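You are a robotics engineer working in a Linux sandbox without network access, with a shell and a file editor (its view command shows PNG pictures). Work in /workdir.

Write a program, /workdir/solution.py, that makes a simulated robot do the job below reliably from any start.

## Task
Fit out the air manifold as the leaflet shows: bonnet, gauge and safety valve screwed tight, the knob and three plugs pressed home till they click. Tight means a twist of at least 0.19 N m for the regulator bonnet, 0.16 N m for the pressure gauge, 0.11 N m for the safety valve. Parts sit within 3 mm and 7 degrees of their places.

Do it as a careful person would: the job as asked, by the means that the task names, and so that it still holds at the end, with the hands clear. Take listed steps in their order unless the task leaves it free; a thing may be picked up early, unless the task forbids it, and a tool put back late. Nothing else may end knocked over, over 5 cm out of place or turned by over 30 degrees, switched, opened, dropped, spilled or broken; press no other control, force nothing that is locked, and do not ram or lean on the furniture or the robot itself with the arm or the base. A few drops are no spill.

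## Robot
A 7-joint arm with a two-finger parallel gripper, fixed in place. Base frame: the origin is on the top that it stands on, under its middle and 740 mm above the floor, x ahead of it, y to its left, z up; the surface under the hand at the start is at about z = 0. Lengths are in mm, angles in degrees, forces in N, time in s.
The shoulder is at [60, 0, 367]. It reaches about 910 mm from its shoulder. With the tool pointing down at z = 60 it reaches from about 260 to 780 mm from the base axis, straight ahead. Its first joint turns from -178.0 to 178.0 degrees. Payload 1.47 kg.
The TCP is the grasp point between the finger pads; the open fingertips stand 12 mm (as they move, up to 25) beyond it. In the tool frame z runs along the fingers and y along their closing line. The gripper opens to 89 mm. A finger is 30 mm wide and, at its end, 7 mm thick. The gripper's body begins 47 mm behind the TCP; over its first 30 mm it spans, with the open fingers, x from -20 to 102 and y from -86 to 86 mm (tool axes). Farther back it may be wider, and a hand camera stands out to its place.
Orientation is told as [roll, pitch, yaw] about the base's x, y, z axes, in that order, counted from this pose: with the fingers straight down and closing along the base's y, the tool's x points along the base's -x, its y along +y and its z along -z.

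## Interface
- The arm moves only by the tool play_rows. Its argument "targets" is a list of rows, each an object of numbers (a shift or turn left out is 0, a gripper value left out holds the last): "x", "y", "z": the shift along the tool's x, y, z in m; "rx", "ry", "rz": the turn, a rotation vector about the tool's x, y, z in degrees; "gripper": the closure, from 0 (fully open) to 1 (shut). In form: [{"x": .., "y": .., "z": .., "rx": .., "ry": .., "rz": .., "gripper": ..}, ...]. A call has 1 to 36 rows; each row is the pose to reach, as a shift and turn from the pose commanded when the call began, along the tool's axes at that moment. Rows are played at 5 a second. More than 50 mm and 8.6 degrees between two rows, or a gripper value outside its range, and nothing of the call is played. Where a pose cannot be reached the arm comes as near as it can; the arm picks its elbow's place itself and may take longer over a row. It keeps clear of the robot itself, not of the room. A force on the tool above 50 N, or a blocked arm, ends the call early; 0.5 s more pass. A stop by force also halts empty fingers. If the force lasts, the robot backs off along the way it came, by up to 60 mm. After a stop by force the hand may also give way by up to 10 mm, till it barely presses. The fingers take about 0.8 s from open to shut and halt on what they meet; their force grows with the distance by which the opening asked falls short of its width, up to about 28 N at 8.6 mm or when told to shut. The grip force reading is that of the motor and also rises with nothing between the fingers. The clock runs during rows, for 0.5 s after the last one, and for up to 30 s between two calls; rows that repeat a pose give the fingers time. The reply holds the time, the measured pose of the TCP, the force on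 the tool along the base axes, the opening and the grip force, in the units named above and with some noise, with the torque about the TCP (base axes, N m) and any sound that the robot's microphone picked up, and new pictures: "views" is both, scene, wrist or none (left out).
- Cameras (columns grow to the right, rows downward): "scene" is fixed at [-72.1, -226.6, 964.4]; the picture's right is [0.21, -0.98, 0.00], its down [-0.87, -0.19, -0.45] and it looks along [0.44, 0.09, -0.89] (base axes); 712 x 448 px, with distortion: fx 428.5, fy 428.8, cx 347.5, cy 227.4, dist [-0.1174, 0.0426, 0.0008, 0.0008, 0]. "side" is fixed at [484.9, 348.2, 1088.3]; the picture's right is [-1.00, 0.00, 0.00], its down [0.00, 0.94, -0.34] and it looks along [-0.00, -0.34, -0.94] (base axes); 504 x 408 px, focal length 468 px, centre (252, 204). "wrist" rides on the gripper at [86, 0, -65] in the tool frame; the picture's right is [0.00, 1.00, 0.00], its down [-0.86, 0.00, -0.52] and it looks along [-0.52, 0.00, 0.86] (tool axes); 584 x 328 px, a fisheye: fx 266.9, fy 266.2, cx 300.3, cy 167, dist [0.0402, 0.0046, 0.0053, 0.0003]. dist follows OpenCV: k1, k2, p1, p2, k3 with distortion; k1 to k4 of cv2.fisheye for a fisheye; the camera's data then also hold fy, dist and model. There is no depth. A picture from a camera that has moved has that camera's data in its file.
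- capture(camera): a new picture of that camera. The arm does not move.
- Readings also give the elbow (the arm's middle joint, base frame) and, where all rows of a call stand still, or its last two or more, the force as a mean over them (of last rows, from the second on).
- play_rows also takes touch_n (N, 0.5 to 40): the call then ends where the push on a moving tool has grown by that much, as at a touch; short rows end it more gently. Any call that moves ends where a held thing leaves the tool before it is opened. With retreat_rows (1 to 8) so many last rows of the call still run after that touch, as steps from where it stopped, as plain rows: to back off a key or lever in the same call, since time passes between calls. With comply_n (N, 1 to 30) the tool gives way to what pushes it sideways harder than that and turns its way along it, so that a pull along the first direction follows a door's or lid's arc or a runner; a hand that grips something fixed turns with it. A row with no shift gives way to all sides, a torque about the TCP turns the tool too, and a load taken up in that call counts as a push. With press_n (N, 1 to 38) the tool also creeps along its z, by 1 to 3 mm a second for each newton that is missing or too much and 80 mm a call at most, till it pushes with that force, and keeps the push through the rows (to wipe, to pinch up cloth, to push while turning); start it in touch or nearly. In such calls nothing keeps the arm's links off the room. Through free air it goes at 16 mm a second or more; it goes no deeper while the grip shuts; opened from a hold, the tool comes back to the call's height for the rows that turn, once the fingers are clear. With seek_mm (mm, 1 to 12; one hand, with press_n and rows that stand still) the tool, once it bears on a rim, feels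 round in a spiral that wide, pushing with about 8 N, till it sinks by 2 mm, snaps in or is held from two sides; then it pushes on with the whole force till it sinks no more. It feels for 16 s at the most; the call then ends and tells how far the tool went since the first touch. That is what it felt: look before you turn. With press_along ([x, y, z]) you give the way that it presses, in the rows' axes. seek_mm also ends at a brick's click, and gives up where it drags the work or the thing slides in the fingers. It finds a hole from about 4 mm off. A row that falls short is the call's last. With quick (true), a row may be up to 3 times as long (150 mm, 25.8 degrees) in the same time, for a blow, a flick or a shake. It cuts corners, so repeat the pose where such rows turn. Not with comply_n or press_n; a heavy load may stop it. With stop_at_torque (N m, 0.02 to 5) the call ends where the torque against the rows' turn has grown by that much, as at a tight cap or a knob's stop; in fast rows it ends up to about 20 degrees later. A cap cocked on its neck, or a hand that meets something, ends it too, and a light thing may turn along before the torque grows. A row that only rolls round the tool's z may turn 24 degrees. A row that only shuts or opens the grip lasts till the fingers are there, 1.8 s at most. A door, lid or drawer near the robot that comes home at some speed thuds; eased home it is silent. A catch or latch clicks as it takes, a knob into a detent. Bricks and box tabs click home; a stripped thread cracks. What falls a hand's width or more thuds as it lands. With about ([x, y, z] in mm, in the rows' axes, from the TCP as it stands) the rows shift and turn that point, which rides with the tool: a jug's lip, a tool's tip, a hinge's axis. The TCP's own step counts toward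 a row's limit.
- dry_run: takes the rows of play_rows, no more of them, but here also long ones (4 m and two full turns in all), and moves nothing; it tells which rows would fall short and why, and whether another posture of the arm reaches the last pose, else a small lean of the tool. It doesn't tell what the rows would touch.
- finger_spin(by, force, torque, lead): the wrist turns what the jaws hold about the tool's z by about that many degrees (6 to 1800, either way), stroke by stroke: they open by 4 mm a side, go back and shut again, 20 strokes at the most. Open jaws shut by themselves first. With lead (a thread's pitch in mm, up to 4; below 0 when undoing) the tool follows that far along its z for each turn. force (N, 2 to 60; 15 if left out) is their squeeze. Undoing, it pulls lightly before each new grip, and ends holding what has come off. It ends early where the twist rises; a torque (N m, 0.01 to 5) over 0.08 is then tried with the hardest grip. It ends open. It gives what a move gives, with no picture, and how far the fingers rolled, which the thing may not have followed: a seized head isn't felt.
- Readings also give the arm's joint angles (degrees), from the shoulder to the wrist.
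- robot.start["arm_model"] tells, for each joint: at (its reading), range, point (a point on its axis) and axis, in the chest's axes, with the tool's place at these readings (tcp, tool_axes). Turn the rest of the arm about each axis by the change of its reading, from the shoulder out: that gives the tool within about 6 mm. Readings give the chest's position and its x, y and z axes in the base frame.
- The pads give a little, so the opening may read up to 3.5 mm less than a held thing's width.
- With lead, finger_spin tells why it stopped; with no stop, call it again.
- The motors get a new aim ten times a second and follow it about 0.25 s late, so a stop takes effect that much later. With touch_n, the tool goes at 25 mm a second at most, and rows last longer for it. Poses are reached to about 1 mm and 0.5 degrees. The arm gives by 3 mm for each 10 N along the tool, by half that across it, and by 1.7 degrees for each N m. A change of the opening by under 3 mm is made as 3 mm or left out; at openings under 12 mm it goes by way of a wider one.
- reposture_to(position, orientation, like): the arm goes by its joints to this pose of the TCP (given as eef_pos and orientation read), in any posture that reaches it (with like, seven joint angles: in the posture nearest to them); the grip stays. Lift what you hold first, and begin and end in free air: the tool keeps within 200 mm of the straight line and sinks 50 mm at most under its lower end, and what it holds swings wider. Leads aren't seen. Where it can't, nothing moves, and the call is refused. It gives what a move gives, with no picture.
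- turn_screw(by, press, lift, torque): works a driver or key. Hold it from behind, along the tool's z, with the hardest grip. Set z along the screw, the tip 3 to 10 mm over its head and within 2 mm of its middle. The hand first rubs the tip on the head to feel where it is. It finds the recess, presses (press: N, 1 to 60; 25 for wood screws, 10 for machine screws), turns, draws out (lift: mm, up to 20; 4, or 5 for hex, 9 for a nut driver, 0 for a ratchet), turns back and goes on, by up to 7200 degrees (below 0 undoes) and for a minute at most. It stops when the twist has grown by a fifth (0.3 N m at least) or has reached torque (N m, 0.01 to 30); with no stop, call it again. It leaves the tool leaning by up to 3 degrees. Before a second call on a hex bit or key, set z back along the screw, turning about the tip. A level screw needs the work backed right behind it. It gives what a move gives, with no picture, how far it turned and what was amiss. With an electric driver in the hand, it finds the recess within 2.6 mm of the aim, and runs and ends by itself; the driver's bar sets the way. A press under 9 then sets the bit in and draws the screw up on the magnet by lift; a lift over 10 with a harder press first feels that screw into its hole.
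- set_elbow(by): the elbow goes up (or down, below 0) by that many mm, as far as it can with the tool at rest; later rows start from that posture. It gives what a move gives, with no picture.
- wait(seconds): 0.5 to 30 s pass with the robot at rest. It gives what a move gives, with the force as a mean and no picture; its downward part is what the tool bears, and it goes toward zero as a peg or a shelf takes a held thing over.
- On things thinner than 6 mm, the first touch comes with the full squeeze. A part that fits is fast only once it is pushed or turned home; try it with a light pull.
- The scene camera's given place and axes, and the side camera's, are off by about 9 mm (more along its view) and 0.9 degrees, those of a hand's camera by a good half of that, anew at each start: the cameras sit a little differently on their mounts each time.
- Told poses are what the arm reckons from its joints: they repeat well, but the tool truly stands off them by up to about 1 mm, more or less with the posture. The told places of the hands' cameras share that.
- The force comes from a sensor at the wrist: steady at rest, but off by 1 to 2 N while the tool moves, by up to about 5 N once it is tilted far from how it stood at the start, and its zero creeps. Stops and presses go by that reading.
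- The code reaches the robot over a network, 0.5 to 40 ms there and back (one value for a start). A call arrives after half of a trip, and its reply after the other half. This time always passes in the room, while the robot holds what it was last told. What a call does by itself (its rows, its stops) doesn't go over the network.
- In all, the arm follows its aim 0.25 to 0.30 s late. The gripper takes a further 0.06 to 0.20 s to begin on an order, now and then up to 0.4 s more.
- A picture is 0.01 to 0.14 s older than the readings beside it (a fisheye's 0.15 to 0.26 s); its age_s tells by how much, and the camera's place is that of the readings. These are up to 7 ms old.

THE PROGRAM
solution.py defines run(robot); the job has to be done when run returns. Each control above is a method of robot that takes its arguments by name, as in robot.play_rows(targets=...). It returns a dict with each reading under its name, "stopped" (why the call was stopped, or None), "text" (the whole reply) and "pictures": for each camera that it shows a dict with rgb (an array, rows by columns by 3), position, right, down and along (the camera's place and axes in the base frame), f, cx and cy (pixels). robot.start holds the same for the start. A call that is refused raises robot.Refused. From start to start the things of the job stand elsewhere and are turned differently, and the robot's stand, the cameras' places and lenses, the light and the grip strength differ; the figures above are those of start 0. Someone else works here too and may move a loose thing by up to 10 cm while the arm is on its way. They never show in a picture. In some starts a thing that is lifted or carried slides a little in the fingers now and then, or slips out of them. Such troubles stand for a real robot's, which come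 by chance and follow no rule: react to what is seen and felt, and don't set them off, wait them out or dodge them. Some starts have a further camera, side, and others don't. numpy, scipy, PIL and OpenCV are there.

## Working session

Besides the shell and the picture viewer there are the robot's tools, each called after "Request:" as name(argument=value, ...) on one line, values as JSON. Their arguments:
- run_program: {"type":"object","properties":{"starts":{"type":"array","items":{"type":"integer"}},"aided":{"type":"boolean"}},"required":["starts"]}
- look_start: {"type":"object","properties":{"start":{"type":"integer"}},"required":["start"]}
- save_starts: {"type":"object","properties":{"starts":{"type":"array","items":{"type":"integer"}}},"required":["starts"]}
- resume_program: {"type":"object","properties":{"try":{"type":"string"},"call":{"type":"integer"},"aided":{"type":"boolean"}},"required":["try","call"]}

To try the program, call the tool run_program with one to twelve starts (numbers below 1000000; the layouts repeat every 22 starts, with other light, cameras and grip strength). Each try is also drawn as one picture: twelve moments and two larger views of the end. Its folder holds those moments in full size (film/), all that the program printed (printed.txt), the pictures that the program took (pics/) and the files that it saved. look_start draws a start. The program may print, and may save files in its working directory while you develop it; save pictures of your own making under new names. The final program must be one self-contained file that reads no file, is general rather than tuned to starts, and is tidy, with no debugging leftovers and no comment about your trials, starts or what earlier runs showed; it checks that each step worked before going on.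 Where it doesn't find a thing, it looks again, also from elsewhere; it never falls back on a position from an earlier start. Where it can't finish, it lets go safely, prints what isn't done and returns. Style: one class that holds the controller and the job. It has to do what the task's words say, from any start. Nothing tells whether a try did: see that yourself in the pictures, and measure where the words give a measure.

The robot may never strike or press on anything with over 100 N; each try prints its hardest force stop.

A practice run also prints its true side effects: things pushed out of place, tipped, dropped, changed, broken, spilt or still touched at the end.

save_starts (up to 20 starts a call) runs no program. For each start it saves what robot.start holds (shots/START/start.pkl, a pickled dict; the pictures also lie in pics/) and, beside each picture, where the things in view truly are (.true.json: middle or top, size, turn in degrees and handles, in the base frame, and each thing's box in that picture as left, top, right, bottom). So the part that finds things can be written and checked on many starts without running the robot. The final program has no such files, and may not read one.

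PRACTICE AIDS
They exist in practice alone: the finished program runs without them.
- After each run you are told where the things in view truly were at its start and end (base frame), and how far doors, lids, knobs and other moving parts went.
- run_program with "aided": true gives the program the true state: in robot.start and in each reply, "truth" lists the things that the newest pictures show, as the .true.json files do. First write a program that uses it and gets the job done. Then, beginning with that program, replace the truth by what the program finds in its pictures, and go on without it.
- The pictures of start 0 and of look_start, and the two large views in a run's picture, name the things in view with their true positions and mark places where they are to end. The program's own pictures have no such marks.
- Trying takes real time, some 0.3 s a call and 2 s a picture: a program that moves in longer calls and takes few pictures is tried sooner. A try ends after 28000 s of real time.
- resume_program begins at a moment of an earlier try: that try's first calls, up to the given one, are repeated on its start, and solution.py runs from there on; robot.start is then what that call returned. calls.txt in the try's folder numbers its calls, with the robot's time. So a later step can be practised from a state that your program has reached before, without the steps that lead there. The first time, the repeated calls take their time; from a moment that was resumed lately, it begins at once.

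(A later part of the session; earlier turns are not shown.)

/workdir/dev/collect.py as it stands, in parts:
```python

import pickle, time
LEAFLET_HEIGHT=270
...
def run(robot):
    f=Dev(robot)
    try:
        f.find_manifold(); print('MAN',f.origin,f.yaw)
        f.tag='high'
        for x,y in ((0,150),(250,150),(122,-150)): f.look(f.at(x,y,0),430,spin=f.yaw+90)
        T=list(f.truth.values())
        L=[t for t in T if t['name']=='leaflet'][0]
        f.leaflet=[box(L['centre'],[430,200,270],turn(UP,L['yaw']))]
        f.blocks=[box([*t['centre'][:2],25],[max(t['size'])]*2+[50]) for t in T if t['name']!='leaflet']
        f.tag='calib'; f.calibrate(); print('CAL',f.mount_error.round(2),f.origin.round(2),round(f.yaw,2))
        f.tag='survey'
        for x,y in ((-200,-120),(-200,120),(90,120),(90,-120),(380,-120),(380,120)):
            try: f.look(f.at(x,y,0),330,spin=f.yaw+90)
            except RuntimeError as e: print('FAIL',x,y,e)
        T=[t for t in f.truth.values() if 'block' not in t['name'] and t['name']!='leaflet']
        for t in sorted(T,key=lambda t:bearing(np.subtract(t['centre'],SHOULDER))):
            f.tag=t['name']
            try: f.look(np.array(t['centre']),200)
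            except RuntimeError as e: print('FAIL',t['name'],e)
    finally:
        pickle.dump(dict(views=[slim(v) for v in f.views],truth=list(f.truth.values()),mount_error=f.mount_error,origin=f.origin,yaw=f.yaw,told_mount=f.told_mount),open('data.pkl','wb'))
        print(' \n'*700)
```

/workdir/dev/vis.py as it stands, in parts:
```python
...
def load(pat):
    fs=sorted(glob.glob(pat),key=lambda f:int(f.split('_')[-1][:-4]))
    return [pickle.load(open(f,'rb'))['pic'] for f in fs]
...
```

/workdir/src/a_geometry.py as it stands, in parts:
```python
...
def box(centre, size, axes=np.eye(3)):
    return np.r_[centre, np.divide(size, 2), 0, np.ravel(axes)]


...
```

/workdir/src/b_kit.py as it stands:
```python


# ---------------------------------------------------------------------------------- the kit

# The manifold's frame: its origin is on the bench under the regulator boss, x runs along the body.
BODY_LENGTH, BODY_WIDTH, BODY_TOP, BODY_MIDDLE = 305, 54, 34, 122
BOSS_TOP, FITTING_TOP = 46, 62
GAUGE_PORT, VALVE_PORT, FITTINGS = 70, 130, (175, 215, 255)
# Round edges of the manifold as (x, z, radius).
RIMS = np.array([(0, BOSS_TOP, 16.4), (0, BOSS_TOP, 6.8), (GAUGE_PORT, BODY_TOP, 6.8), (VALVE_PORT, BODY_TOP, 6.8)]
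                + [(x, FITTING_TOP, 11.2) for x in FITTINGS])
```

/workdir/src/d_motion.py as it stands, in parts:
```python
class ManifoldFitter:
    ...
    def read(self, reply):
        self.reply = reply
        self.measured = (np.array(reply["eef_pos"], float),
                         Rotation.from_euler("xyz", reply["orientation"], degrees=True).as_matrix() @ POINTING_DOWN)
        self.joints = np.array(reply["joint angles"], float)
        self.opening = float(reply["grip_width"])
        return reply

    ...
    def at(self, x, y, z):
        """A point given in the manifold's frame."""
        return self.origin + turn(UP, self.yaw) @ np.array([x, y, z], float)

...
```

Request:
run_program(starts=[0,7,12], aided=true)

```text
start 0: the program ran to its end; ended at 150 s after 115 calls; force stops 0; side effects: none; picture: runs/014_start0/film.png
truly, at the start (base frame, mm): valve poppet middle [406.0, -177.0, 18.0], turned -11.0 degrees; nylon piston middle [567.0, 6.0, 13.0], turned -9.0 degrees; coil spring middle [568.0, 90.0, 14.0], turned -77.0 degrees; spring seat middle [720.0, -205.0, 9.0], turned -56.0 degrees; regulator bonnet middle [842.0, -142.0, 21.0], turned -124.0 degrees; regulator knob middle [431.0, -48.0, 10.0], turned -147.0 degrees; pressure gauge middle [644.0, -153.0, 21.0], turned -179.0 degrees; safety valve middle [306.0, -55.0, 11.0], turned 162.0 degrees; blanking plug middle [194.0, -32.0, 9.0], turned -152.0 degrees; blanking plug middle [64.0, -251.0, 9.0], turned 57.0 degrees; blanking plug middle [227.0, -300.0, 9.0], turned -51.0 degrees; drilled block middle [550.0, -230.0, 9.0], turned 180.0 degrees; plug block middle [270.0, -230.0, 12.0], turned 180.0 degrees; leaflet middle [368.0, -449.0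, 133.0], turned 176.0 degrees
truly, at the end (base frame, mm): valve poppet middle [406.0, -177.0, 18.0], turned -11.0 degrees; nylon piston middle [567.0, 6.0, 13.0], turned -9.0 degrees; coil spring middle [568.0, 90.0, 14.0], turned -77.0 degrees; spring seat middle [720.0, -205.0, 9.0], turned -56.0 degrees; regulator bonnet middle [842.0, -142.0, 21.0], turned -124.0 degrees; regulator knob middle [431.0, -48.0, 10.0], turned -147.0 degrees; pressure gauge middle [644.0, -153.0, 21.0], turned -179.0 degrees; safety valve middle [306.0, -55.0, 11.0], turned 162.0 degrees; blanking plug middle [194.0, -32.0, 9.0], turned -152.0 degrees; blanking plug middle [64.0, -251.0, 9.0], turned 57.0 degrees; blanking plug middle [227.0, -300.0, 9.0], turned -51.0 degrees; drilled block middle [550.0, -230.0, 9.0], turned 180.0 degrees; plug block middle [270.0, -230.0, 12.0], turned 180.0 degrees
0 off [ 3. -0. -3.  1. -1.  0.  2.] 0.6
rep 97.3 34.0 off [ 0.  0. -0. -0.  0. -0.  0.] 1.3
rep 101.5 62.0 off [-2.  0.  2.  0.  0. -0. -0.] 0.2
rep 103.2 48.0 off [ 0.  0. -0. -0.  0.  0. -0.] 0.5
rep 105.0 48.0 off [ 0. -0. -1.  0.  1.  0. -0.] 0.8
rep 106.5 40.0 off [ 0. -0. -1.  1.  2. -1. -1.] 0.9
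rep 109.7 42.0 off [ 1. -0. -4.  1. -2.  0.  7.] 1.1
rep 112.6 40.0 off [-1.  0.  1.  0. -0. -0. -0.] 0.3
rep 114.1 40.0 off [-0. -0.  0.  1.  0. -1. -0.] 1.0
rep 116.0 58.0 off [-2.  0.  2. -0. -0. -0.  0.] 0.5
rep 118.8 31.0 off [-3.  0.  3. -0. -1. -0.  1.] 0.5
rep 121.0 31.0 off [-0. -0.  0.  0. -1. -0.  1.] 1.5
rep 124.4 34.0 off [-1.  0.  1.  0. -0. -1. -0.] 0.5
rep 128.5 63.0 off [ 4. -0. -4.  0. -0. -0.  0.] 0.2
rep 130.8 19.0 off [ 5.  0. -5. -0.  1.  0. -1.] 1.0
rep 134.9 64.0 off [-1. -0.  1.  0. -1. -0.  0.] 0.3
rep 137.1 63.0 off [-1. -0.  1.  0. -1. -0.  1.] 0.6
rep 141.1 56.0 off [-1.  0.  1.  0. -1. -0.  0.] 0.4
rep 143.0 56.0 off [-1.  0.  1.  0.  0. -0. -0.] 0.8
rep 146.2 21.0 off [-1. -0.  1.  0. -0. -0.  0.] 0.9
rep 149.2 13.0 off [-1.  0.  1.  0. -0. -0.  0.] 1.1

start 7: the program ran to its end; ended at 125 s after 106 calls; force stops 0; side effects: none; picture: runs/014_start7/film.png
truly, at the start (base frame, mm): valve poppet middle [408.0, 411.0, 18.0], turned 14.0 degrees; nylon piston middle [202.0, 579.0, 13.0], turned 53.0 degrees; coil spring middle [434.0, 645.0, 14.0], turned -133.0 degrees; spring seat middle [214.0, 634.0, 9.0], turned -43.0 degrees; regulator bonnet middle [20.0, 498.0, 21.0], turned -34.0 degrees; regulator knob middle [79.0, 259.0, 10.0], turned -164.0 degrees; pressure gauge middle [360.0, 702.0, 21.0], turned -41.0 degrees; safety valve middle [168.0, 462.0, 11.0], turned -87.0 degrees; blanking plug middle [290.0, 372.0, 9.0], turned 170.0 degrees; blanking plug middle [291.0, 19.0, 9.0], turned -34.0 degrees; blanking plug middle [370.0, 368.0, 9.0], turned -108.0 degrees
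truly, at the end (base frame, mm): valve poppet middle [408.0, 411.0, 18.0], turned 14.0 degrees; nylon piston middle [202.0, 579.0, 13.0], turned 53.0 degrees; coil spring middle [434.0, 645.0, 14.0], turned -133.0 degrees; spring seat middle [214.0, 634.0, 9.0], turned -43.0 degrees; regulator bonnet middle [20.0, 498.0, 21.0], turned -34.0 degrees; regulator knob middle [79.0, 259.0, 10.0], turned -164.0 degrees; pressure gauge middle [360.0, 702.0, 21.0], turned -41.0 degrees; safety valve middle [168.0, 462.0, 11.0], turned -87.0 degrees; blanking plug middle [290.0, 372.0, 9.0], turned 170.0 degrees; blanking plug middle [291.0, 19.0, 9.0], turned -34.0 degrees; blanking plug middle [370.0, 368.0, 9.0], turned -108.0 degrees; drilled block middle [330.0, 500.0, 9.0], turned -90.0 degrees; plug block middle [330.0, 220.0, 12.0], turned -90.0 degrees
p 69.0 32.0 off [-1.  0.  0. -0.  1. -0. -0.] 0.6
rep 72.8 96.0 off [-2.  0.  2. -0. -0.  0.  0.] 0.5
rep 76.0 60.0 off [ 0. -0. -0. -0. -0. -0. -0.] 0.1
rep 78.2 73.0 off [-2.  0.  2. -0. -2.  0.  1.] 0.8
rep 80.0 45.0 off [ 0. -0. -0.  0.  0. -0. -0.] 0.6
rep 82.2 10.0 off [ 1. -0. -2.  0.  0. -1. -0.] 0.5
rep 85.9 74.0 off [ 1. -0. -1.  0.  0. -0. -0.] 0.3
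rep 88.2 79.0 off [-1.  0.  2. -0. -1.  0.  1.] 0.6
rep 90.5 79.0 off [-0.  0.  0. -0. -0.  0.  0.] 0.4
rep 91.8 27.0 off [-0.  0.  1. -0.  0.  0. -1.] 1.1
rep 95.0 12.0 off [-0. -0.  0. -0.  0.  0. -1.] 2.0
rep 98.3 64.0 off [ 0. -0. -0.  0.  0. -0. -0.] 2.2
rep 101.2 64.0 off [-1.  0.  1. -0.  0.  0. -0.] 0.5
rep 104.5 31.0 off [ 0. -0. -0.  0.  0. -0.  0.] 0.8
rep 105.9 31.0 off [ 0. -0. -1. -0.  1. -0. -0.] 0.5
rep 108.2 20.0 off [ 0.  0. -0. -0.  1.  0. -0.] 0.8
rep 111.8 44.0 off [ 0. -0. -0.  0.  0. -0.  0.] 0.5
rep 114.9 17.0 off [-0. -0.  0.  0. -0. -0.  0.] 0.5
rep 117.4 28.0 off [ 1. -0. -1.  0.  0. -1. -0.] 0.6
rep 120.8 32.0 off [-3. -0.  3.  0. -1. -0.  0.] 0.4
rep 124.3 76.0 off [-2.  0.  2. -0. -0.  0. -1.] 0.7

start 12: the program ran to its end; ended at 119 s after 100 calls; force stops 0; side effects: none; picture: runs/014_start12/film.png
truly, at the start (base frame, mm): valve poppet middle [446.0, 413.0, 18.0], turned 71.0 degrees; nylon piston middle [687.0, 488.0, 13.0], turned -41.0 degrees; coil spring middle [788.0, 342.0, 14.0], turned 136.0 degrees; spring seat middle [362.0, 421.0, 9.0], turned 64.0 degrees; regulator bonnet middle [402.0, 500.0, 21.0], turned -85.0 degrees; regulator knob middle [175.0, 32.0, 10.0], turned -57.0 degrees; pressure gauge middle [608.0, 219.0, 21.0], turned -154.0 degrees; safety valve middle [441.0, 49.0, 11.0], turned -151.0 degrees; blanking plug middle [400.0, 383.0, 9.0], turned 136.0 degrees; blanking plug middle [276.0, 91.0, 9.0], turned 171.0 degrees; blanking plug middle [550.0, 308.0, 9.0], turned -21.0 degrees; plug block middle [444.0, 109.0, 12.0], turned -140.0 degrees; leaflet middle [701.0, 59.0, 133.0], turned -138.0 degrees
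truly, at the end (base frame, mm): valve poppet middle [446.0, 413.0, 18.0], turned 71.0 degrees; nylon piston middle [687.0, 488.0, 13.0], turned -41.0 degrees; coil spring middle [788.0, 342.0, 14.0], turned 136.0 degrees; spring seat middle [362.0, 421.0, 9.0], turned 64.0 degrees; regulator bonnet middle [402.0, 500.0, 21.0], turned -85.0 degrees; regulator knob middle [175.0, 32.0, 10.0], turned -57.0 degrees; pressure gauge middle [608.0, 219.0, 21.0], turned -154.0 degrees; safety valve middle [441.0, 49.0, 11.0], turned -151.0 degrees; blanking plug middle [400.0, 383.0, 9.0], turned 136.0 degrees; blanking plug middle [276.0, 91.0, 9.0], turned 171.0 degrees; blanking plug middle [550.0, 308.0, 9.0], turned -21.0 degrees; drilled block middle [617.0, 279.0, 9.0], turned -136.0 degrees; plug block middle [444.0, 109.0, 12.0], turned -140.0 degrees
0.2
rep 68.7 53.0 off [ 1.  0. -1. -0.  1. -0. -0.] 0.7
rep 70.8 14.0 off [ 0. -0. -2.  0.  2. -1. -1.] 1.1
rep 73.6 39.0 off [-1. -0.  1.  0. -1. -0.  0.] 0.5
rep 75.2 39.0 off [-1. -0.  1.  0. -0.  0.  0.] 0.9
rep 78.4 29.0 off [-0. -0.  0.  0. -0. -0.  0.] 0.6
rep 81.2 50.0 off [-4. -0.  4.  0.  1. -1. -1.] 0.4
rep 84.2 57.0 off [ 1.  0. -1. -0. -1. -0.  1.] 1.1
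rep 87.2 58.0 off [ 1.  0. -1. -0.  0.  0. -0.] 0.7
rep 89.9 43.0 off [-10.  -0.  10.   0.   0.  -0.  -0.] 0.5
FAIL flask cup there is no way to look there
FAIL vacuum flask there is no way to look there
rep 94.2 52.0 off [ 1. -0. -1.  0.  0. -0. -0.] 0.7
rep 97.8 50.0 off [-3. -0.  3. -0. -0.  0. -0.] 1.1
rep 100.7 53.0 off [-0.  0.  0. -0.  0.  0.  0.] 1.3
rep 102.5 53.0 off [-0.  0.  0. -0.  0. -0. -1.] 1.3
rep 105.6 63.0 off [ 1. -0. -1.  0.  0. -0. -0.] 0.3
rep 108.4 50.0 off [ 0. -0. -1. -0.  1. -0. -1.] 0.6
rep 111.3 54.0 off [ 1. -0. -1.  0.  0. -0. -0.] 0.8
rep 113.4 11.0 off [ 1.  0. -1. -0.  0. -0. -0.] 0.7
rep 115.4 5.0 off [-1.  0.  1. -0. -0.  1.  0.] 0.6
rep 117.8 21.0 off [-0.  0.  0. -0. -0.  0.  0.] 0.5
```

```bash
cd /workdir; grep -h "MAN\|CAL\|FAIL" runs/014_start*/printed.txt; grep -c move runs/014_start*/printed.txt; ls -la runs/014_start0/data.pkl; python - <<'E'
import pickle,cv2,numpy as np
D=pickle.load(open('runs/014_start12/data.pkl','rb')); V=D['views']; print([v['tag'] for v in V]); print([(t['name'],t['centre'],t['size']) for t in D['truth'] if 'flask' in t['name'] or 'box' in t['name']])
ims=[cv2.resize(v['rgb'][...,::-1],None,fx=.6,fy=.6,interpolation=cv2.INTER_AREA) for v in V][:28]
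while len(ims)%4: ims.append(ims[0]*0)
cv2.imwrite('/tmp/o.png',np.vstack([np.hstack(ims[i:i+4]) for i in range(0,len(ims),4)]))
E
```

```text
MAN [ 521. -116.    0.] 180.0
CAL [-5.95  3.32 -0.12 -0.29 -0.06  0.3 ] [ 5.2496e+02 -1.0974e+02 -3.0000e-02] 180.03
MAN [531.75945564 358.7483212    0.        ] 224.0
CAL [ 8.56  8.88  0.78  0.03 -0.45 -0.28] [518.29 363.69  -0.77] 225.21
FAIL flask cup there is no way to look there
FAIL vacuum flask there is no way to look there
MAN [210. 471.   0.] 270.0
CAL [ 2.85 -4.29 -6.66 -0.66  0.03  0.31] [2.1078e+02 4.7485e+02 2.2000e-01] 269.83
runs/014_start0/printed.txt:1
runs/014_start12/printed.txt:1
runs/014_start7/printed.txt:1
-rw-r--r-- 1 agent agent 17325129 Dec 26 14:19 runs/014_start0/data.pkl
['find', 'high', 'high', 'high', 'calib', 'calib', 'calib', 'calib', 'calib', 'calib', 'calib', 'survey', 'survey', 'survey', 'survey', 'survey', 'survey', 'safety valve', 'regulator knob', 'pressure gauge', 'blanking plug', 'coil spring', 'blanking plug', 'nylon piston', 'valve poppet', 'blanking plug', 'spring seat', 'regulator bonnet']
[('flask cup', [1089.0, 367.0, 232.0], [74.0, 72.0, 66.0]), ('vacuum flask', [1089.0, 367.0, 127.0], [76.0, 76.0, 253.0])]
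```

View /tmp/o.png

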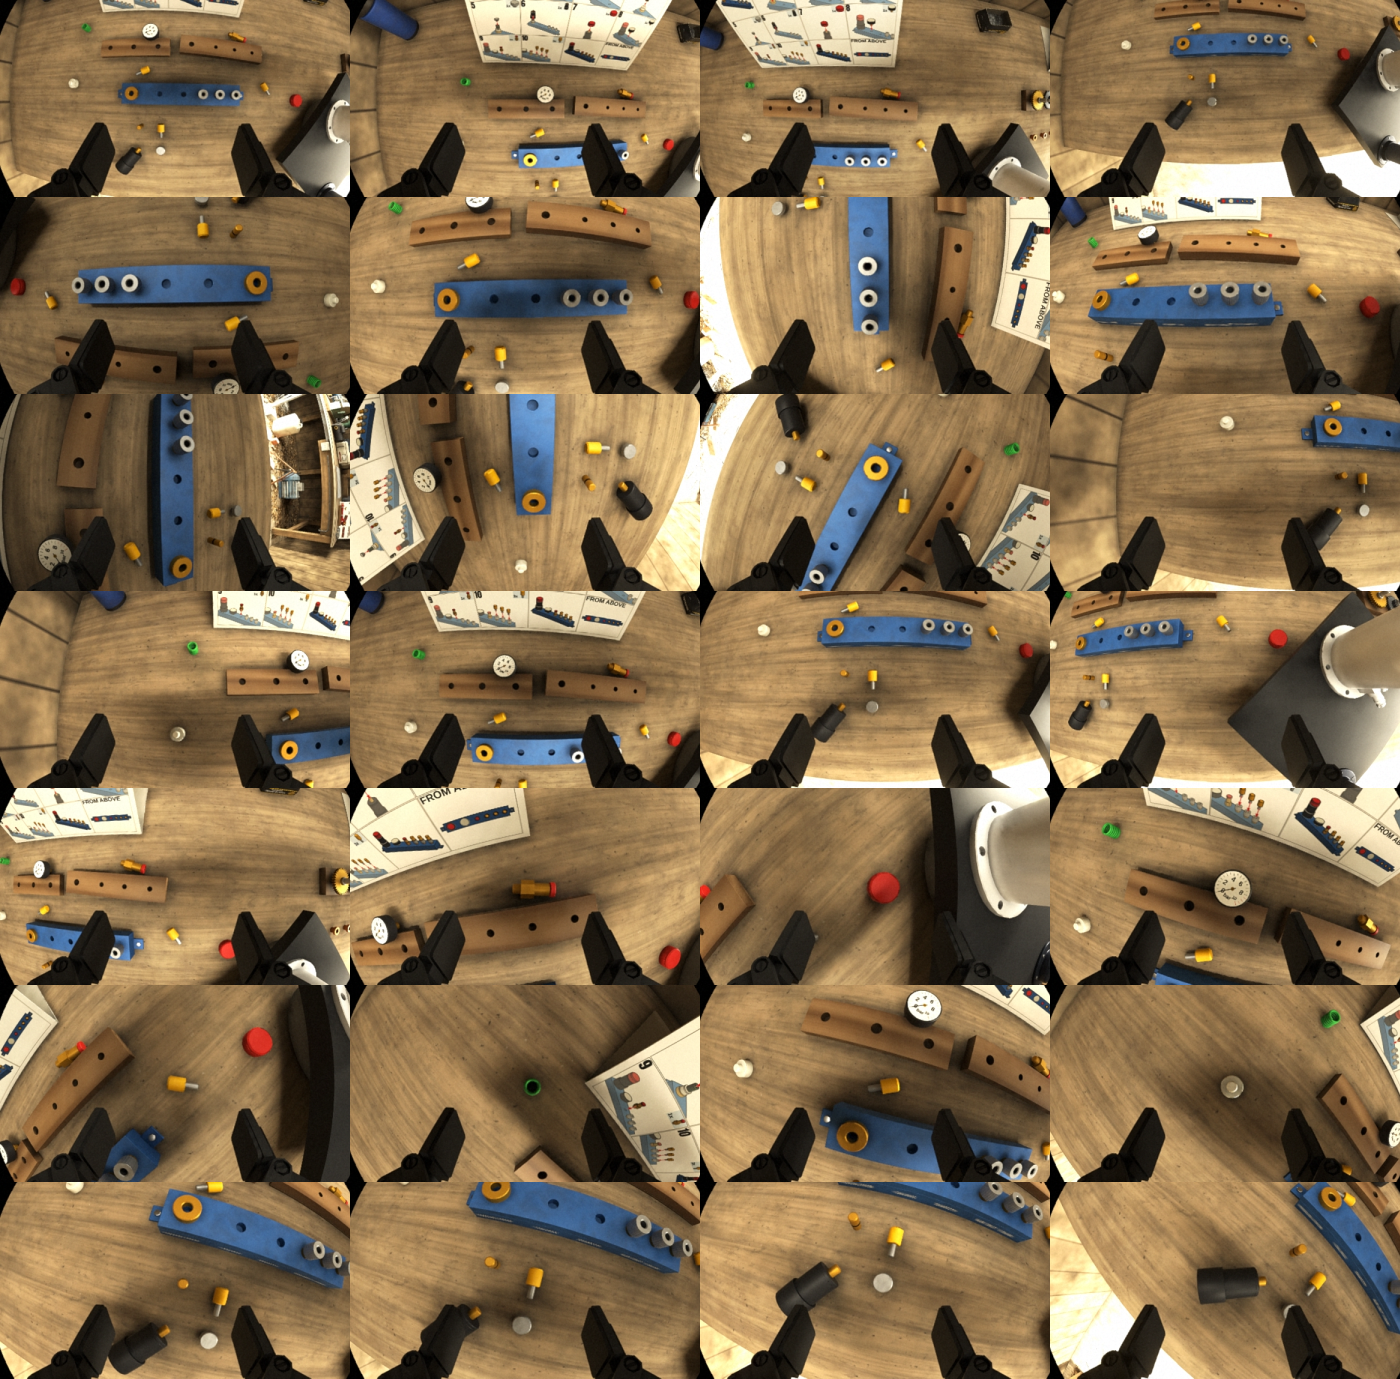

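```bash
cd /workdir; python - <<'E'
s=open('dev/collect.py').read()
s=s.replace("import pickle, time","import pickle, time, builtins\nLOG=open('log.txt','w')\ndef print(*a): builtins.print(*a,file=LOG,flush=True)")
s=s.replace("        print(' \\n'*700)\n","")
s=s.replace("if 'block' not in t['name'] and t['name']!='leaflet']","if t['name'].split()[-1] in ('poppet','piston','spring','seat','bonnet','knob','gauge','valve','plug')]")
s=s.replace("f.blocks=[box([*t['centre'][:2],25],[max(t['size'])]*2+[50]) for t in T if t['name']!='leaflet']","f.blocks=[box([*t['centre'][:2],25],[max(t['size'])]*2+[50]) for t in T if t['name']!='leaflet' and 'flask' not in t['name']]+[box(f.at(-405,400,130),[100,100,270])]")
open('dev/collect.py','w').write(s)
E
cat src/a_geometry.py src/b_kit.py src/c_vision.py src/d_motion.py dev/collect.py > solution.py
```

```text
(no output)
```

Request:
run_program(starts=[23,24,25,26,27,28,30,31,32,33], aided=true)

```text
start 23: the program ran to its end; ended at 123 s after 101 calls; force stops 0; side effects: none; picture: runs/015_start23/film.png
truly, at the start (base frame, mm): valve poppet middle [829.0, 130.0, 18.0], turned -180.0 degrees; nylon piston middle [500.0, 123.0, 13.0], turned 70.0 degrees; coil spring middle [423.0, 245.0, 14.0], turned -149.0 degrees; spring seat middle [463.0, 311.0, 9.0], turned 27.0 degrees; regulator bonnet middle [684.0, 375.0, 21.0], turned -78.0 degrees; regulator knob middle [388.0, 210.0, 10.0], turned -139.0 degrees; pressure gauge middle [539.0, 424.0, 21.0], turned 149.0 degrees; safety valve middle [543.0, 297.0, 11.0], turned 160.0 degrees; blanking plug middle [287.0, 196.0, 9.0], turned -176.0 degrees; blanking plug middle [556.0, 41.0, 9.0], turned 89.0 degrees; blanking plug middle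 [281.0, -140.0, 9.0], turned -145.0 degrees; leaflet middle [602.0, -151.0, 133.0], turned -136.0 degrees; plug block middle [424.0, -43.0, 12.0], turned -135.0 degrees
truly, at the end (base frame, mm): valve poppet middle [829.0, 130.0, 18.0], turned -180.0 degrees; nylon piston middle [500.0, 123.0, 13.0], turned 70.0 degrees; coil spring middle [423.0, 245.0, 14.0], turned -149.0 degrees; spring seat middle [463.0, 311.0, 9.0], turned 27.0 degrees; regulator bonnet middle [684.0, 375.0, 21.0], turned -78.0 degrees; regulator knob middle [388.0, 210.0, 10.0], turned -139.0 degrees; pressure gauge middle [539.0, 424.0, 21.0], turned 149.0 degrees; safety valve middle [543.0, 297.0, 11.0], turned 160.0 degrees; blanking plug middle [287.0, 196.0, 9.0], turned -176.0 degrees; blanking plug middle [556.0, 41.0, 9.0], turned 89.0 degrees; blanking plug middle [281.0, -140.0, 9.0], turned -145.0 degrees; drilled block middle [622.0, 155.0, 9.0], turned -135.0 degrees

start 24: the program ran to its end; ended at 127 s after 102 calls; force stops 0; side effects: none; picture: runs/015_start24/film.png
truly, at the start (base frame, mm): valve poppet middle [702.0, -82.0, 18.0], turned 150.0 degrees; nylon piston middle [643.0, 84.0, 13.0], turned -104.0 degrees; coil spring middle [624.0, 20.0, 14.0], turned 165.0 degrees; spring seat middle [688.0, -311.0, 9.0], turned -32.0 degrees; regulator bonnet middle [741.0, 34.0, 21.0], turned 105.0 degrees; regulator knob middle [123.0, -330.0, 10.0], turned 48.0 degrees; pressure gauge middle [619.0, -134.0, 21.0], turned 158.0 degrees; safety valve middle [297.0, -285.0, 11.0], turned 19.0 degrees; blanking plug middle [364.0, -30.0, 9.0], turned -5.0 degrees; blanking plug middle [473.0, -166.0, 9.0], turned 134.0 degrees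; blanking plug middle [198.0, -123.0, 9.0], turned 18.0 degrees
truly, at the end (base frame, mm): valve poppet middle [702.0, -82.0, 18.0], turned 150.0 degrees; nylon piston middle [643.0, 84.0, 13.0], turned -104.0 degrees; coil spring middle [624.0, 20.0, 14.0], turned 165.0 degrees; spring seat middle [688.0, -311.0, 9.0], turned -32.0 degrees; regulator bonnet middle [741.0, 34.0, 21.0], turned 105.0 degrees; regulator knob middle [123.0, -330.0, 10.0], turned 48.0 degrees; pressure gauge middle [619.0, -134.0, 21.0], turned 158.0 degrees; safety valve middle [297.0, -285.0, 11.0], turned 19.0 degrees; blanking plug middle [364.0, -30.0, 9.0], turned -5.0 degrees; blanking plug middle [473.0, -166.0, 9.0], turned 134.0 degrees; blanking plug middle [198.0, -123.0, 9.0], turned 18.0 degrees; drilled block middle [550.0, -230.0, 9.0], turned 180.0 degrees

start 25: the program ran to its end; ended at 112 s after 96 calls; force stops 0; side effects: none; picture: runs/015_start25/film.png
truly, at the start (base frame, mm): valve poppet middle [234.0, -391.0, 18.0], turned 142.0 degrees; nylon piston middle [674.0, -363.0, 13.0], turned 6.0 degrees; coil spring middle [467.0, -151.0, 14.0], turned -72.0 degrees; spring seat middle [327.0, -68.0, 9.0], turned 108.0 degrees; regulator bonnet middle [541.0, 6.0, 21.0], turned 151.0 degrees; regulator knob middle [67.0, -179.0, 10.0], turned -114.0 degrees; pressure gauge middle [659.0, -219.0, 21.0], turned -76.0 degrees; safety valve middle [302.0, -347.0, 11.0], turned 89.0 degrees; blanking plug middle [-4.0, -346.0, 9.0], turned 162.0 degrees; blanking plug middle [270.0, -117.0, 9.0], turned -131.0 degrees; blanking plug middle [215.0, -277.0, 9.0], turned -107.0 degrees; drilled block middle [450.0, -330.0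, 9.0], turned 180.0 degrees
truly, at the end (base frame, mm): valve poppet middle [234.0, -391.0, 18.0], turned 142.0 degrees; nylon piston middle [674.0, -363.0, 13.0], turned 6.0 degrees; coil spring middle [467.0, -151.0, 14.0], turned -72.0 degrees; spring seat middle [327.0, -68.0, 9.0], turned 108.0 degrees; regulator bonnet middle [541.0, 6.0, 21.0], turned 151.0 degrees; regulator knob middle [67.0, -179.0, 10.0], turned -114.0 degrees; pressure gauge middle [659.0, -219.0, 21.0], turned -76.0 degrees; safety valve middle [302.0, -347.0, 11.0], turned 89.0 degrees; blanking plug middle [-4.0, -346.0, 9.0], turned 162.0 degrees; blanking plug middle [270.0, -117.0, 9.0], turned -131.0 degrees; blanking plug middle [215.0, -277.0, 9.0], turned -107.0 degrees; drilled block middle [450.0, -330.0, 9.0], turned 180.0 degrees

start 26: the program ran to its end; ended at 106 s after 94 calls; force stops 0; side effects: none; picture: runs/015_start26/film.png
truly, at the start (base frame, mm): valve poppet middle [445.0, 307.0, 18.0], turned 14.0 degrees; nylon piston middle [567.0, 614.0, 13.0], turned 131.0 degrees; coil spring middle [322.0, 374.0, 14.0], turned -167.0 degrees; spring seat middle [510.0, 322.0, 9.0], turned 166.0 degrees; regulator bonnet middle [588.0, 454.0, 21.0], turned -109.0 degrees; regulator knob middle [258.0, 353.0, 10.0], turned 153.0 degrees; pressure gauge middle [675.0, 323.0, 21.0], turned -51.0 degrees; safety valve middle [595.0, 366.0, 17.0], turned 151.0 degrees; blanking plug middle [271.0, 59.0, 9.0], turned -106.0 degrees; blanking plug middle [451.0, 56.0, 9.0], turned -139.0 degrees; blanking plug middle [459.0, 139.0, 9.0], turned 163.0 degrees; plug block middle [424.0, 170.0, 12.0], turned -135.0 degrees; drilled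 block middle [651.0, 360.0, 9.0], turned -125.0 degrees; leaflet middle [704.0, 118.0, 133.0], turned -132.0 degrees
truly, at the end (base frame, mm): valve poppet middle [445.0, 307.0, 18.0], turned 14.0 degrees; nylon piston middle [567.0, 614.0, 13.0], turned 131.0 degrees; coil spring middle [322.0, 374.0, 14.0], turned -167.0 degrees; spring seat middle [510.0, 322.0, 9.0], turned 166.0 degrees; regulator bonnet middle [588.0, 454.0, 21.0], turned -109.0 degrees; regulator knob middle [258.0, 353.0, 10.0], turned 153.0 degrees; pressure gauge middle [675.0, 323.0, 21.0], turned -51.0 degrees; safety valve middle [595.0, 366.0, 17.0], turned 151.0 degrees; blanking plug middle [271.0, 59.0, 9.0], turned -106.0 degrees; blanking plug middle [451.0, 56.0, 9.0], turned -139.0 degrees; blanking plug middle [459.0, 139.0, 9.0], turned 163.0 degrees; plug block middle [424.0, 170.0, 12.0], turned -135.0 degrees; drilled block middle [651.0, 360.0, 9.0], turned -125.0 degrees

start 27: the program ran to its end; ended at 107 s after 93 calls; force stops 0; side effects: none; picture: runs/015_start27/film.png
truly, at the start (base frame, mm): valve poppet middle [390.0, 64.0, 18.0], turned -46.0 degrees; nylon piston middle [600.0, 340.0, 13.0], turned -164.0 degrees; coil spring middle [690.0, 362.0, 14.0], turned 41.0 degrees; spring seat middle [597.0, 96.0, 9.0], turned -164.0 degrees; regulator bonnet middle [518.0, 261.0, 21.0], turned -120.0 degrees; regulator knob middle [259.0, 205.0, 10.0], turned -72.0 degrees; pressure gauge middle [414.0, 381.0, 21.0], turned 158.0 degrees; safety valve middle [434.0, -29.0, 11.0], turned -71.0 degrees; blanking plug middle [327.0, 229.0, 9.0], turned -4.0 degrees; blanking plug middle [326.0, 6.0, 9.0], turned -161.0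 degrees; blanking plug middle [227.0, -192.0, 9.0], turned 57.0 degrees
truly, at the end (base frame, mm): valve poppet middle [390.0, 64.0, 18.0], turned -46.0 degrees; nylon piston middle [600.0, 340.0, 13.0], turned -164.0 degrees; coil spring middle [690.0, 362.0, 14.0], turned 41.0 degrees; spring seat middle [597.0, 96.0, 9.0], turned -164.0 degrees; regulator bonnet middle [518.0, 261.0, 21.0], turned -120.0 degrees; regulator knob middle [259.0, 205.0, 10.0], turned -72.0 degrees; pressure gauge middle [414.0, 381.0, 21.0], turned 158.0 degrees; safety valve middle [434.0, -29.0, 11.0], turned -71.0 degrees; blanking plug middle [327.0, 229.0, 9.0], turned -4.0 degrees; blanking plug middle [326.0, 6.0, 9.0], turned -161.0 degrees; blanking plug middle [227.0, -192.0, 9.0], turned 57.0 degrees; drilled block middle [578.0, 174.0, 9.0], turned -130.0 degrees; plug block middle [371.0, -40.0, 12.0], turned -134.0 degrees; leaflet middle [667.0, -29.0, 133.0], turned -128.0 degrees

start 28: the program ran to its end; ended at 117 s after 97 calls; force stops 0; side effects: none; picture: runs/015_start28/film.png
truly, at the start (base frame, mm): valve poppet middle [127.0, 300.0, 18.0], turned -58.0 degrees; nylon piston middle [190.0, 674.0, 13.0], turned -144.0 degrees; coil spring middle [402.0, 503.0, 14.0], turned -2.0 degrees; spring seat middle [307.0, 395.0, 9.0], turned 11.0 degrees; regulator bonnet middle [48.0, 591.0, 21.0], turned -97.0 degrees; regulator knob middle [168.0, 112.0, 10.0], turned -43.0 degrees; pressure gauge middle [-13.0, 443.0, 21.0], turned 157.0 degrees; safety valve middle [375.0, 654.0, 11.0], turned -79.0 degrees; blanking plug middle [247.0, 173.0, 9.0], turned -122.0 degrees; blanking plug middle [169.0, 339.0, 9.0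], turned 73.0 degrees; blanking plug middle [300.0, 60.0, 9.0], turned -26.0 degrees; plug block middle [330.0, 220.0, 12.0], turned -90.0 degrees; drilled block middle [339.0, 543.0, 9.0], turned -92.0 degrees; leaflet middle [535.0, 242.0, 133.0], turned -104.0 degrees
truly, at the end (base frame, mm): valve poppet middle [127.0, 300.0, 18.0], turned -58.0 degrees; nylon piston middle [190.0, 674.0, 13.0], turned -144.0 degrees; coil spring middle [402.0, 503.0, 14.0], turned -2.0 degrees; spring seat middle [307.0, 395.0, 9.0], turned 11.0 degrees; regulator bonnet middle [48.0, 591.0, 21.0], turned -97.0 degrees; regulator knob middle [168.0, 112.0, 10.0], turned -43.0 degrees; pressure gauge middle [-13.0, 443.0, 21.0], turned 157.0 degrees; safety valve middle [375.0, 654.0, 11.0], turned -79.0 degrees; blanking plug middle [247.0, 173.0, 9.0], turned -122.0 degrees; blanking plug middle [169.0, 339.0, 9.0], turned 73.0 degrees; blanking plug middle [300.0, 60.0, 9.0], turned -26.0 degrees; drilled block middle [339.0, 543.0, 9.0], turned -92.0 degrees; plug block middle [330.0, 220.0, 12.0], turned -90.0 degrees

start 30: the program ran to its end; ended at 122 s after 100 calls; force stops 0; side effects: none; picture: runs/015_start30/film.png
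truly, at the start (base frame, mm): valve poppet middle [359.0, 268.0, 18.0], turned -118.0 degrees; nylon piston middle [291.0, 131.0, 13.0], turned -42.0 degrees; coil spring middle [610.0, 299.0, 14.0], turned -124.0 degrees; spring seat middle [568.0, 242.0, 9.0], turned 145.0 degrees; regulator bonnet middle [669.0, 361.0, 21.0], turned -178.0 degrees; regulator knob middle [240.0, 26.0, 10.0], turned -167.0 degrees; pressure gauge middle [487.0, 371.0, 21.0], turned -43.0 degrees; safety valve middle [749.0, 189.0, 11.0], turned 27.0 degrees; blanking plug middle [500.0, 265.0, 9.0], turned -111.0 degrees; blanking plug middle [440.0, 40.0, 9.0], turned 129.0 degrees; blanking plug middle [241.0, -106.0, 9.0], turned -107.0 degrees
truly, at the end (base frame, mm): valve poppet middle [359.0, 268.0, 18.0], turned -118.0 degrees; nylon piston middle [291.0, 131.0, 13.0], turned -42.0 degrees; coil spring middle [610.0, 299.0, 14.0], turned -124.0 degrees; spring seat middle [568.0, 242.0, 9.0], turned 145.0 degrees; regulator bonnet middle [669.0, 361.0, 21.0], turned -178.0 degrees; regulator knob middle [240.0, 26.0, 10.0], turned -167.0 degrees; pressure gauge middle [487.0, 371.0, 21.0], turned -43.0 degrees; safety valve middle [749.0, 189.0, 11.0], turned 27.0 degrees; blanking plug middle [500.0, 265.0, 9.0], turned -111.0 degrees; blanking plug middle [440.0, 40.0, 9.0], turned 129.0 degrees; blanking plug middle [241.0, -106.0, 9.0], turned -107.0 degrees; drilled block middle [622.0, 155.0, 9.0], turned -135.0 degrees; plug block middle [424.0, -43.0, 12.0], turned -135.0 degrees

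start 31: the program ran to its end; ended at 113 s after 96 calls; force stops 0; side effects: none; picture: runs/015_start31/film.png
truly, at the start (base frame, mm): valve poppet middle [416.0, 483.0, 18.0], turned 132.0 degrees; nylon piston middle [88.0, 463.0, 13.0], turned -55.0 degrees; coil spring middle [85.0, 397.0, 14.0], turned 76.0 degrees; spring seat middle [34.0, 713.0, 9.0], turned 38.0 degrees; regulator bonnet middle [131.0, 569.0, 21.0], turned -88.0 degrees; regulator knob middle [152.0, 212.0, 10.0], turned 54.0 degrees; pressure gauge middle [119.0, 675.0, 21.0], turned 117.0 degrees; safety valve middle [396.0, 429.0, 11.0], turned -107.0 degrees; blanking plug middle [260.0, 544.0, 9.0], turned -166.0 degrees; blanking plug middle [258.0, 393.0, 9.0], turned 40.0 degrees; blanking plug middle [144.0, 340.0, 9.0], turned 150.0 degrees
truly, at the end (base frame, mm): valve poppet middle [416.0, 483.0, 18.0], turned 132.0 degrees; nylon piston middle [88.0, 463.0, 13.0], turned -55.0 degrees; coil spring middle [85.0, 397.0, 14.0], turned 76.0 degrees; spring seat middle [34.0, 713.0, 9.0], turned 38.0 degrees; regulator bonnet middle [131.0, 569.0, 21.0], turned -88.0 degrees; regulator knob middle [152.0, 212.0, 10.0], turned 54.0 degrees; pressure gauge middle [119.0, 675.0, 21.0], turned 117.0 degrees; safety valve middle [396.0, 429.0, 11.0], turned -107.0 degrees; blanking plug middle [260.0, 544.0, 9.0], turned -166.0 degrees; blanking plug middle [258.0, 393.0, 9.0], turned 40.0 degrees; blanking plug middle [144.0, 340.0, 9.0], turned 150.0 degrees; drilled block middle [330.0, 600.0, 9.0], turned -90.0 degrees

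start 32: the program ran to its end; ended at 127 s after 106 calls; force stops 0; side effects: none; picture: runs/015_start32/film.png
truly, at the start (base frame, mm): valve poppet middle [770.0, 173.0, 18.0], turned -24.0 degrees; nylon piston middle [303.0, 235.0, 13.0], turned -63.0 degrees; coil spring middle [534.0, 434.0, 14.0], turned 112.0 degrees; spring seat middle [676.0, 363.0, 9.0], turned -12.0 degrees; regulator bonnet middle [784.0, 309.0, 21.0], turned -15.0 degrees; regulator knob middle [352.0, 138.0, 10.0], turned -82.0 degrees; pressure gauge middle [461.0, 356.0, 21.0], turned -174.0 degrees; safety valve middle [610.0, 227.0, 11.0], turned 154.0 degrees; blanking plug middle [397.0, -153.0, 9.0], turned 27.0 degrees; blanking plug middle [172.0, -92.0, 9.0], turned -107.0 degrees; blanking plug middle [213.0, 43.0, 9.0], turned 164.0 degrees; leaflet middle [596.0, -185.0, 133.0], turned -138.0 degrees; plug block middle [389.0, -78.0, 12.0], turned -135.0 degrees; drilled block middle [587.0, 120.0, 9.0], turned -135.0 degrees
truly, at the end (base frame, mm): valve poppet middle [770.0, 173.0, 18.0], turned -24.0 degrees; nylon piston middle [303.0, 235.0, 13.0], turned -63.0 degrees; coil spring middle [534.0, 434.0, 14.0], turned 112.0 degrees; spring seat middle [676.0, 363.0, 9.0], turned -12.0 degrees; regulator bonnet middle [784.0, 309.0, 21.0], turned -15.0 degrees; regulator knob middle [352.0, 138.0, 10.0], turned -82.0 degrees; pressure gauge middle [461.0, 356.0, 21.0], turned -174.0 degrees; safety valve middle [610.0, 227.0, 11.0], turned 154.0 degrees; blanking plug middle [397.0, -153.0, 9.0], turned 27.0 degrees; blanking plug middle [172.0, -92.0, 9.0], turned -107.0 degrees; blanking plug middle [213.0, 43.0, 9.0],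 turned 164.0 degrees; drilled block middle [587.0, 120.0, 9.0], turned -135.0 degrees; plug block middle [389.0, -78.0, 12.0], turned -135.0 degrees

start 33: the program ran to its end; ended at 112 s after 97 calls; force stops 0; side effects: none; picture: runs/015_start33/film.png
truly, at the start (base frame, mm): valve poppet middle [687.0, -206.0, 18.0], turned -79.0 degrees; nylon piston middle [661.0, -58.0, 13.0], turned -51.0 degrees; coil spring middle [469.0, 50.0, 14.0], turned -20.0 degrees; spring seat middle [709.0, -69.0, 9.0], turned -94.0 degrees; regulator bonnet middle [725.0, -398.0, 21.0], turned 140.0 degrees; regulator knob middle [434.0, -54.0, 10.0], turned 12.0 degrees; pressure gauge middle [765.0, -225.0, 21.0], turned 41.0 degrees; safety valve middle [233.0, -281.0, 11.0], turned -155.0 degrees; blanking plug middle [148.0, -174.0, 9.0], turned -63.0 degrees; blanking plug middle [561.0, -344.0, 9.0], turned 142.0 degrees; blanking plug middle [180.0, -227.0, 9.0], turned 103.0 degrees
truly, at the end (base frame, mm): valve poppet middle [687.0, -206.0, 18.0], turned -79.0 degrees; nylon piston middle [661.0, -58.0, 13.0], turned -51.0 degrees; coil spring middle [469.0, 50.0, 14.0], turned -20.0 degrees; spring seat middle [709.0, -69.0, 9.0], turned -94.0 degrees; regulator bonnet middle [725.0, -398.0, 21.0], turned 140.0 degrees; regulator knob middle [434.0, -54.0, 10.0], turned 12.0 degrees; pressure gauge middle [765.0, -225.0, 21.0], turned 41.0 degrees; safety valve middle [233.0, -281.0, 11.0], turned -155.0 degrees; blanking plug middle [148.0, -174.0, 9.0], turned -63.0 degrees; blanking plug middle [561.0, -344.0, 9.0], turned 142.0 degrees; blanking plug middle [180.0, -227.0, 9.0], turned 103.0 degrees; drilled block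 middle [600.0, -280.0, 9.0], turned 180.0 degrees; plug block middle [363.0, -295.0, 12.0], turned -168.0 degrees
```

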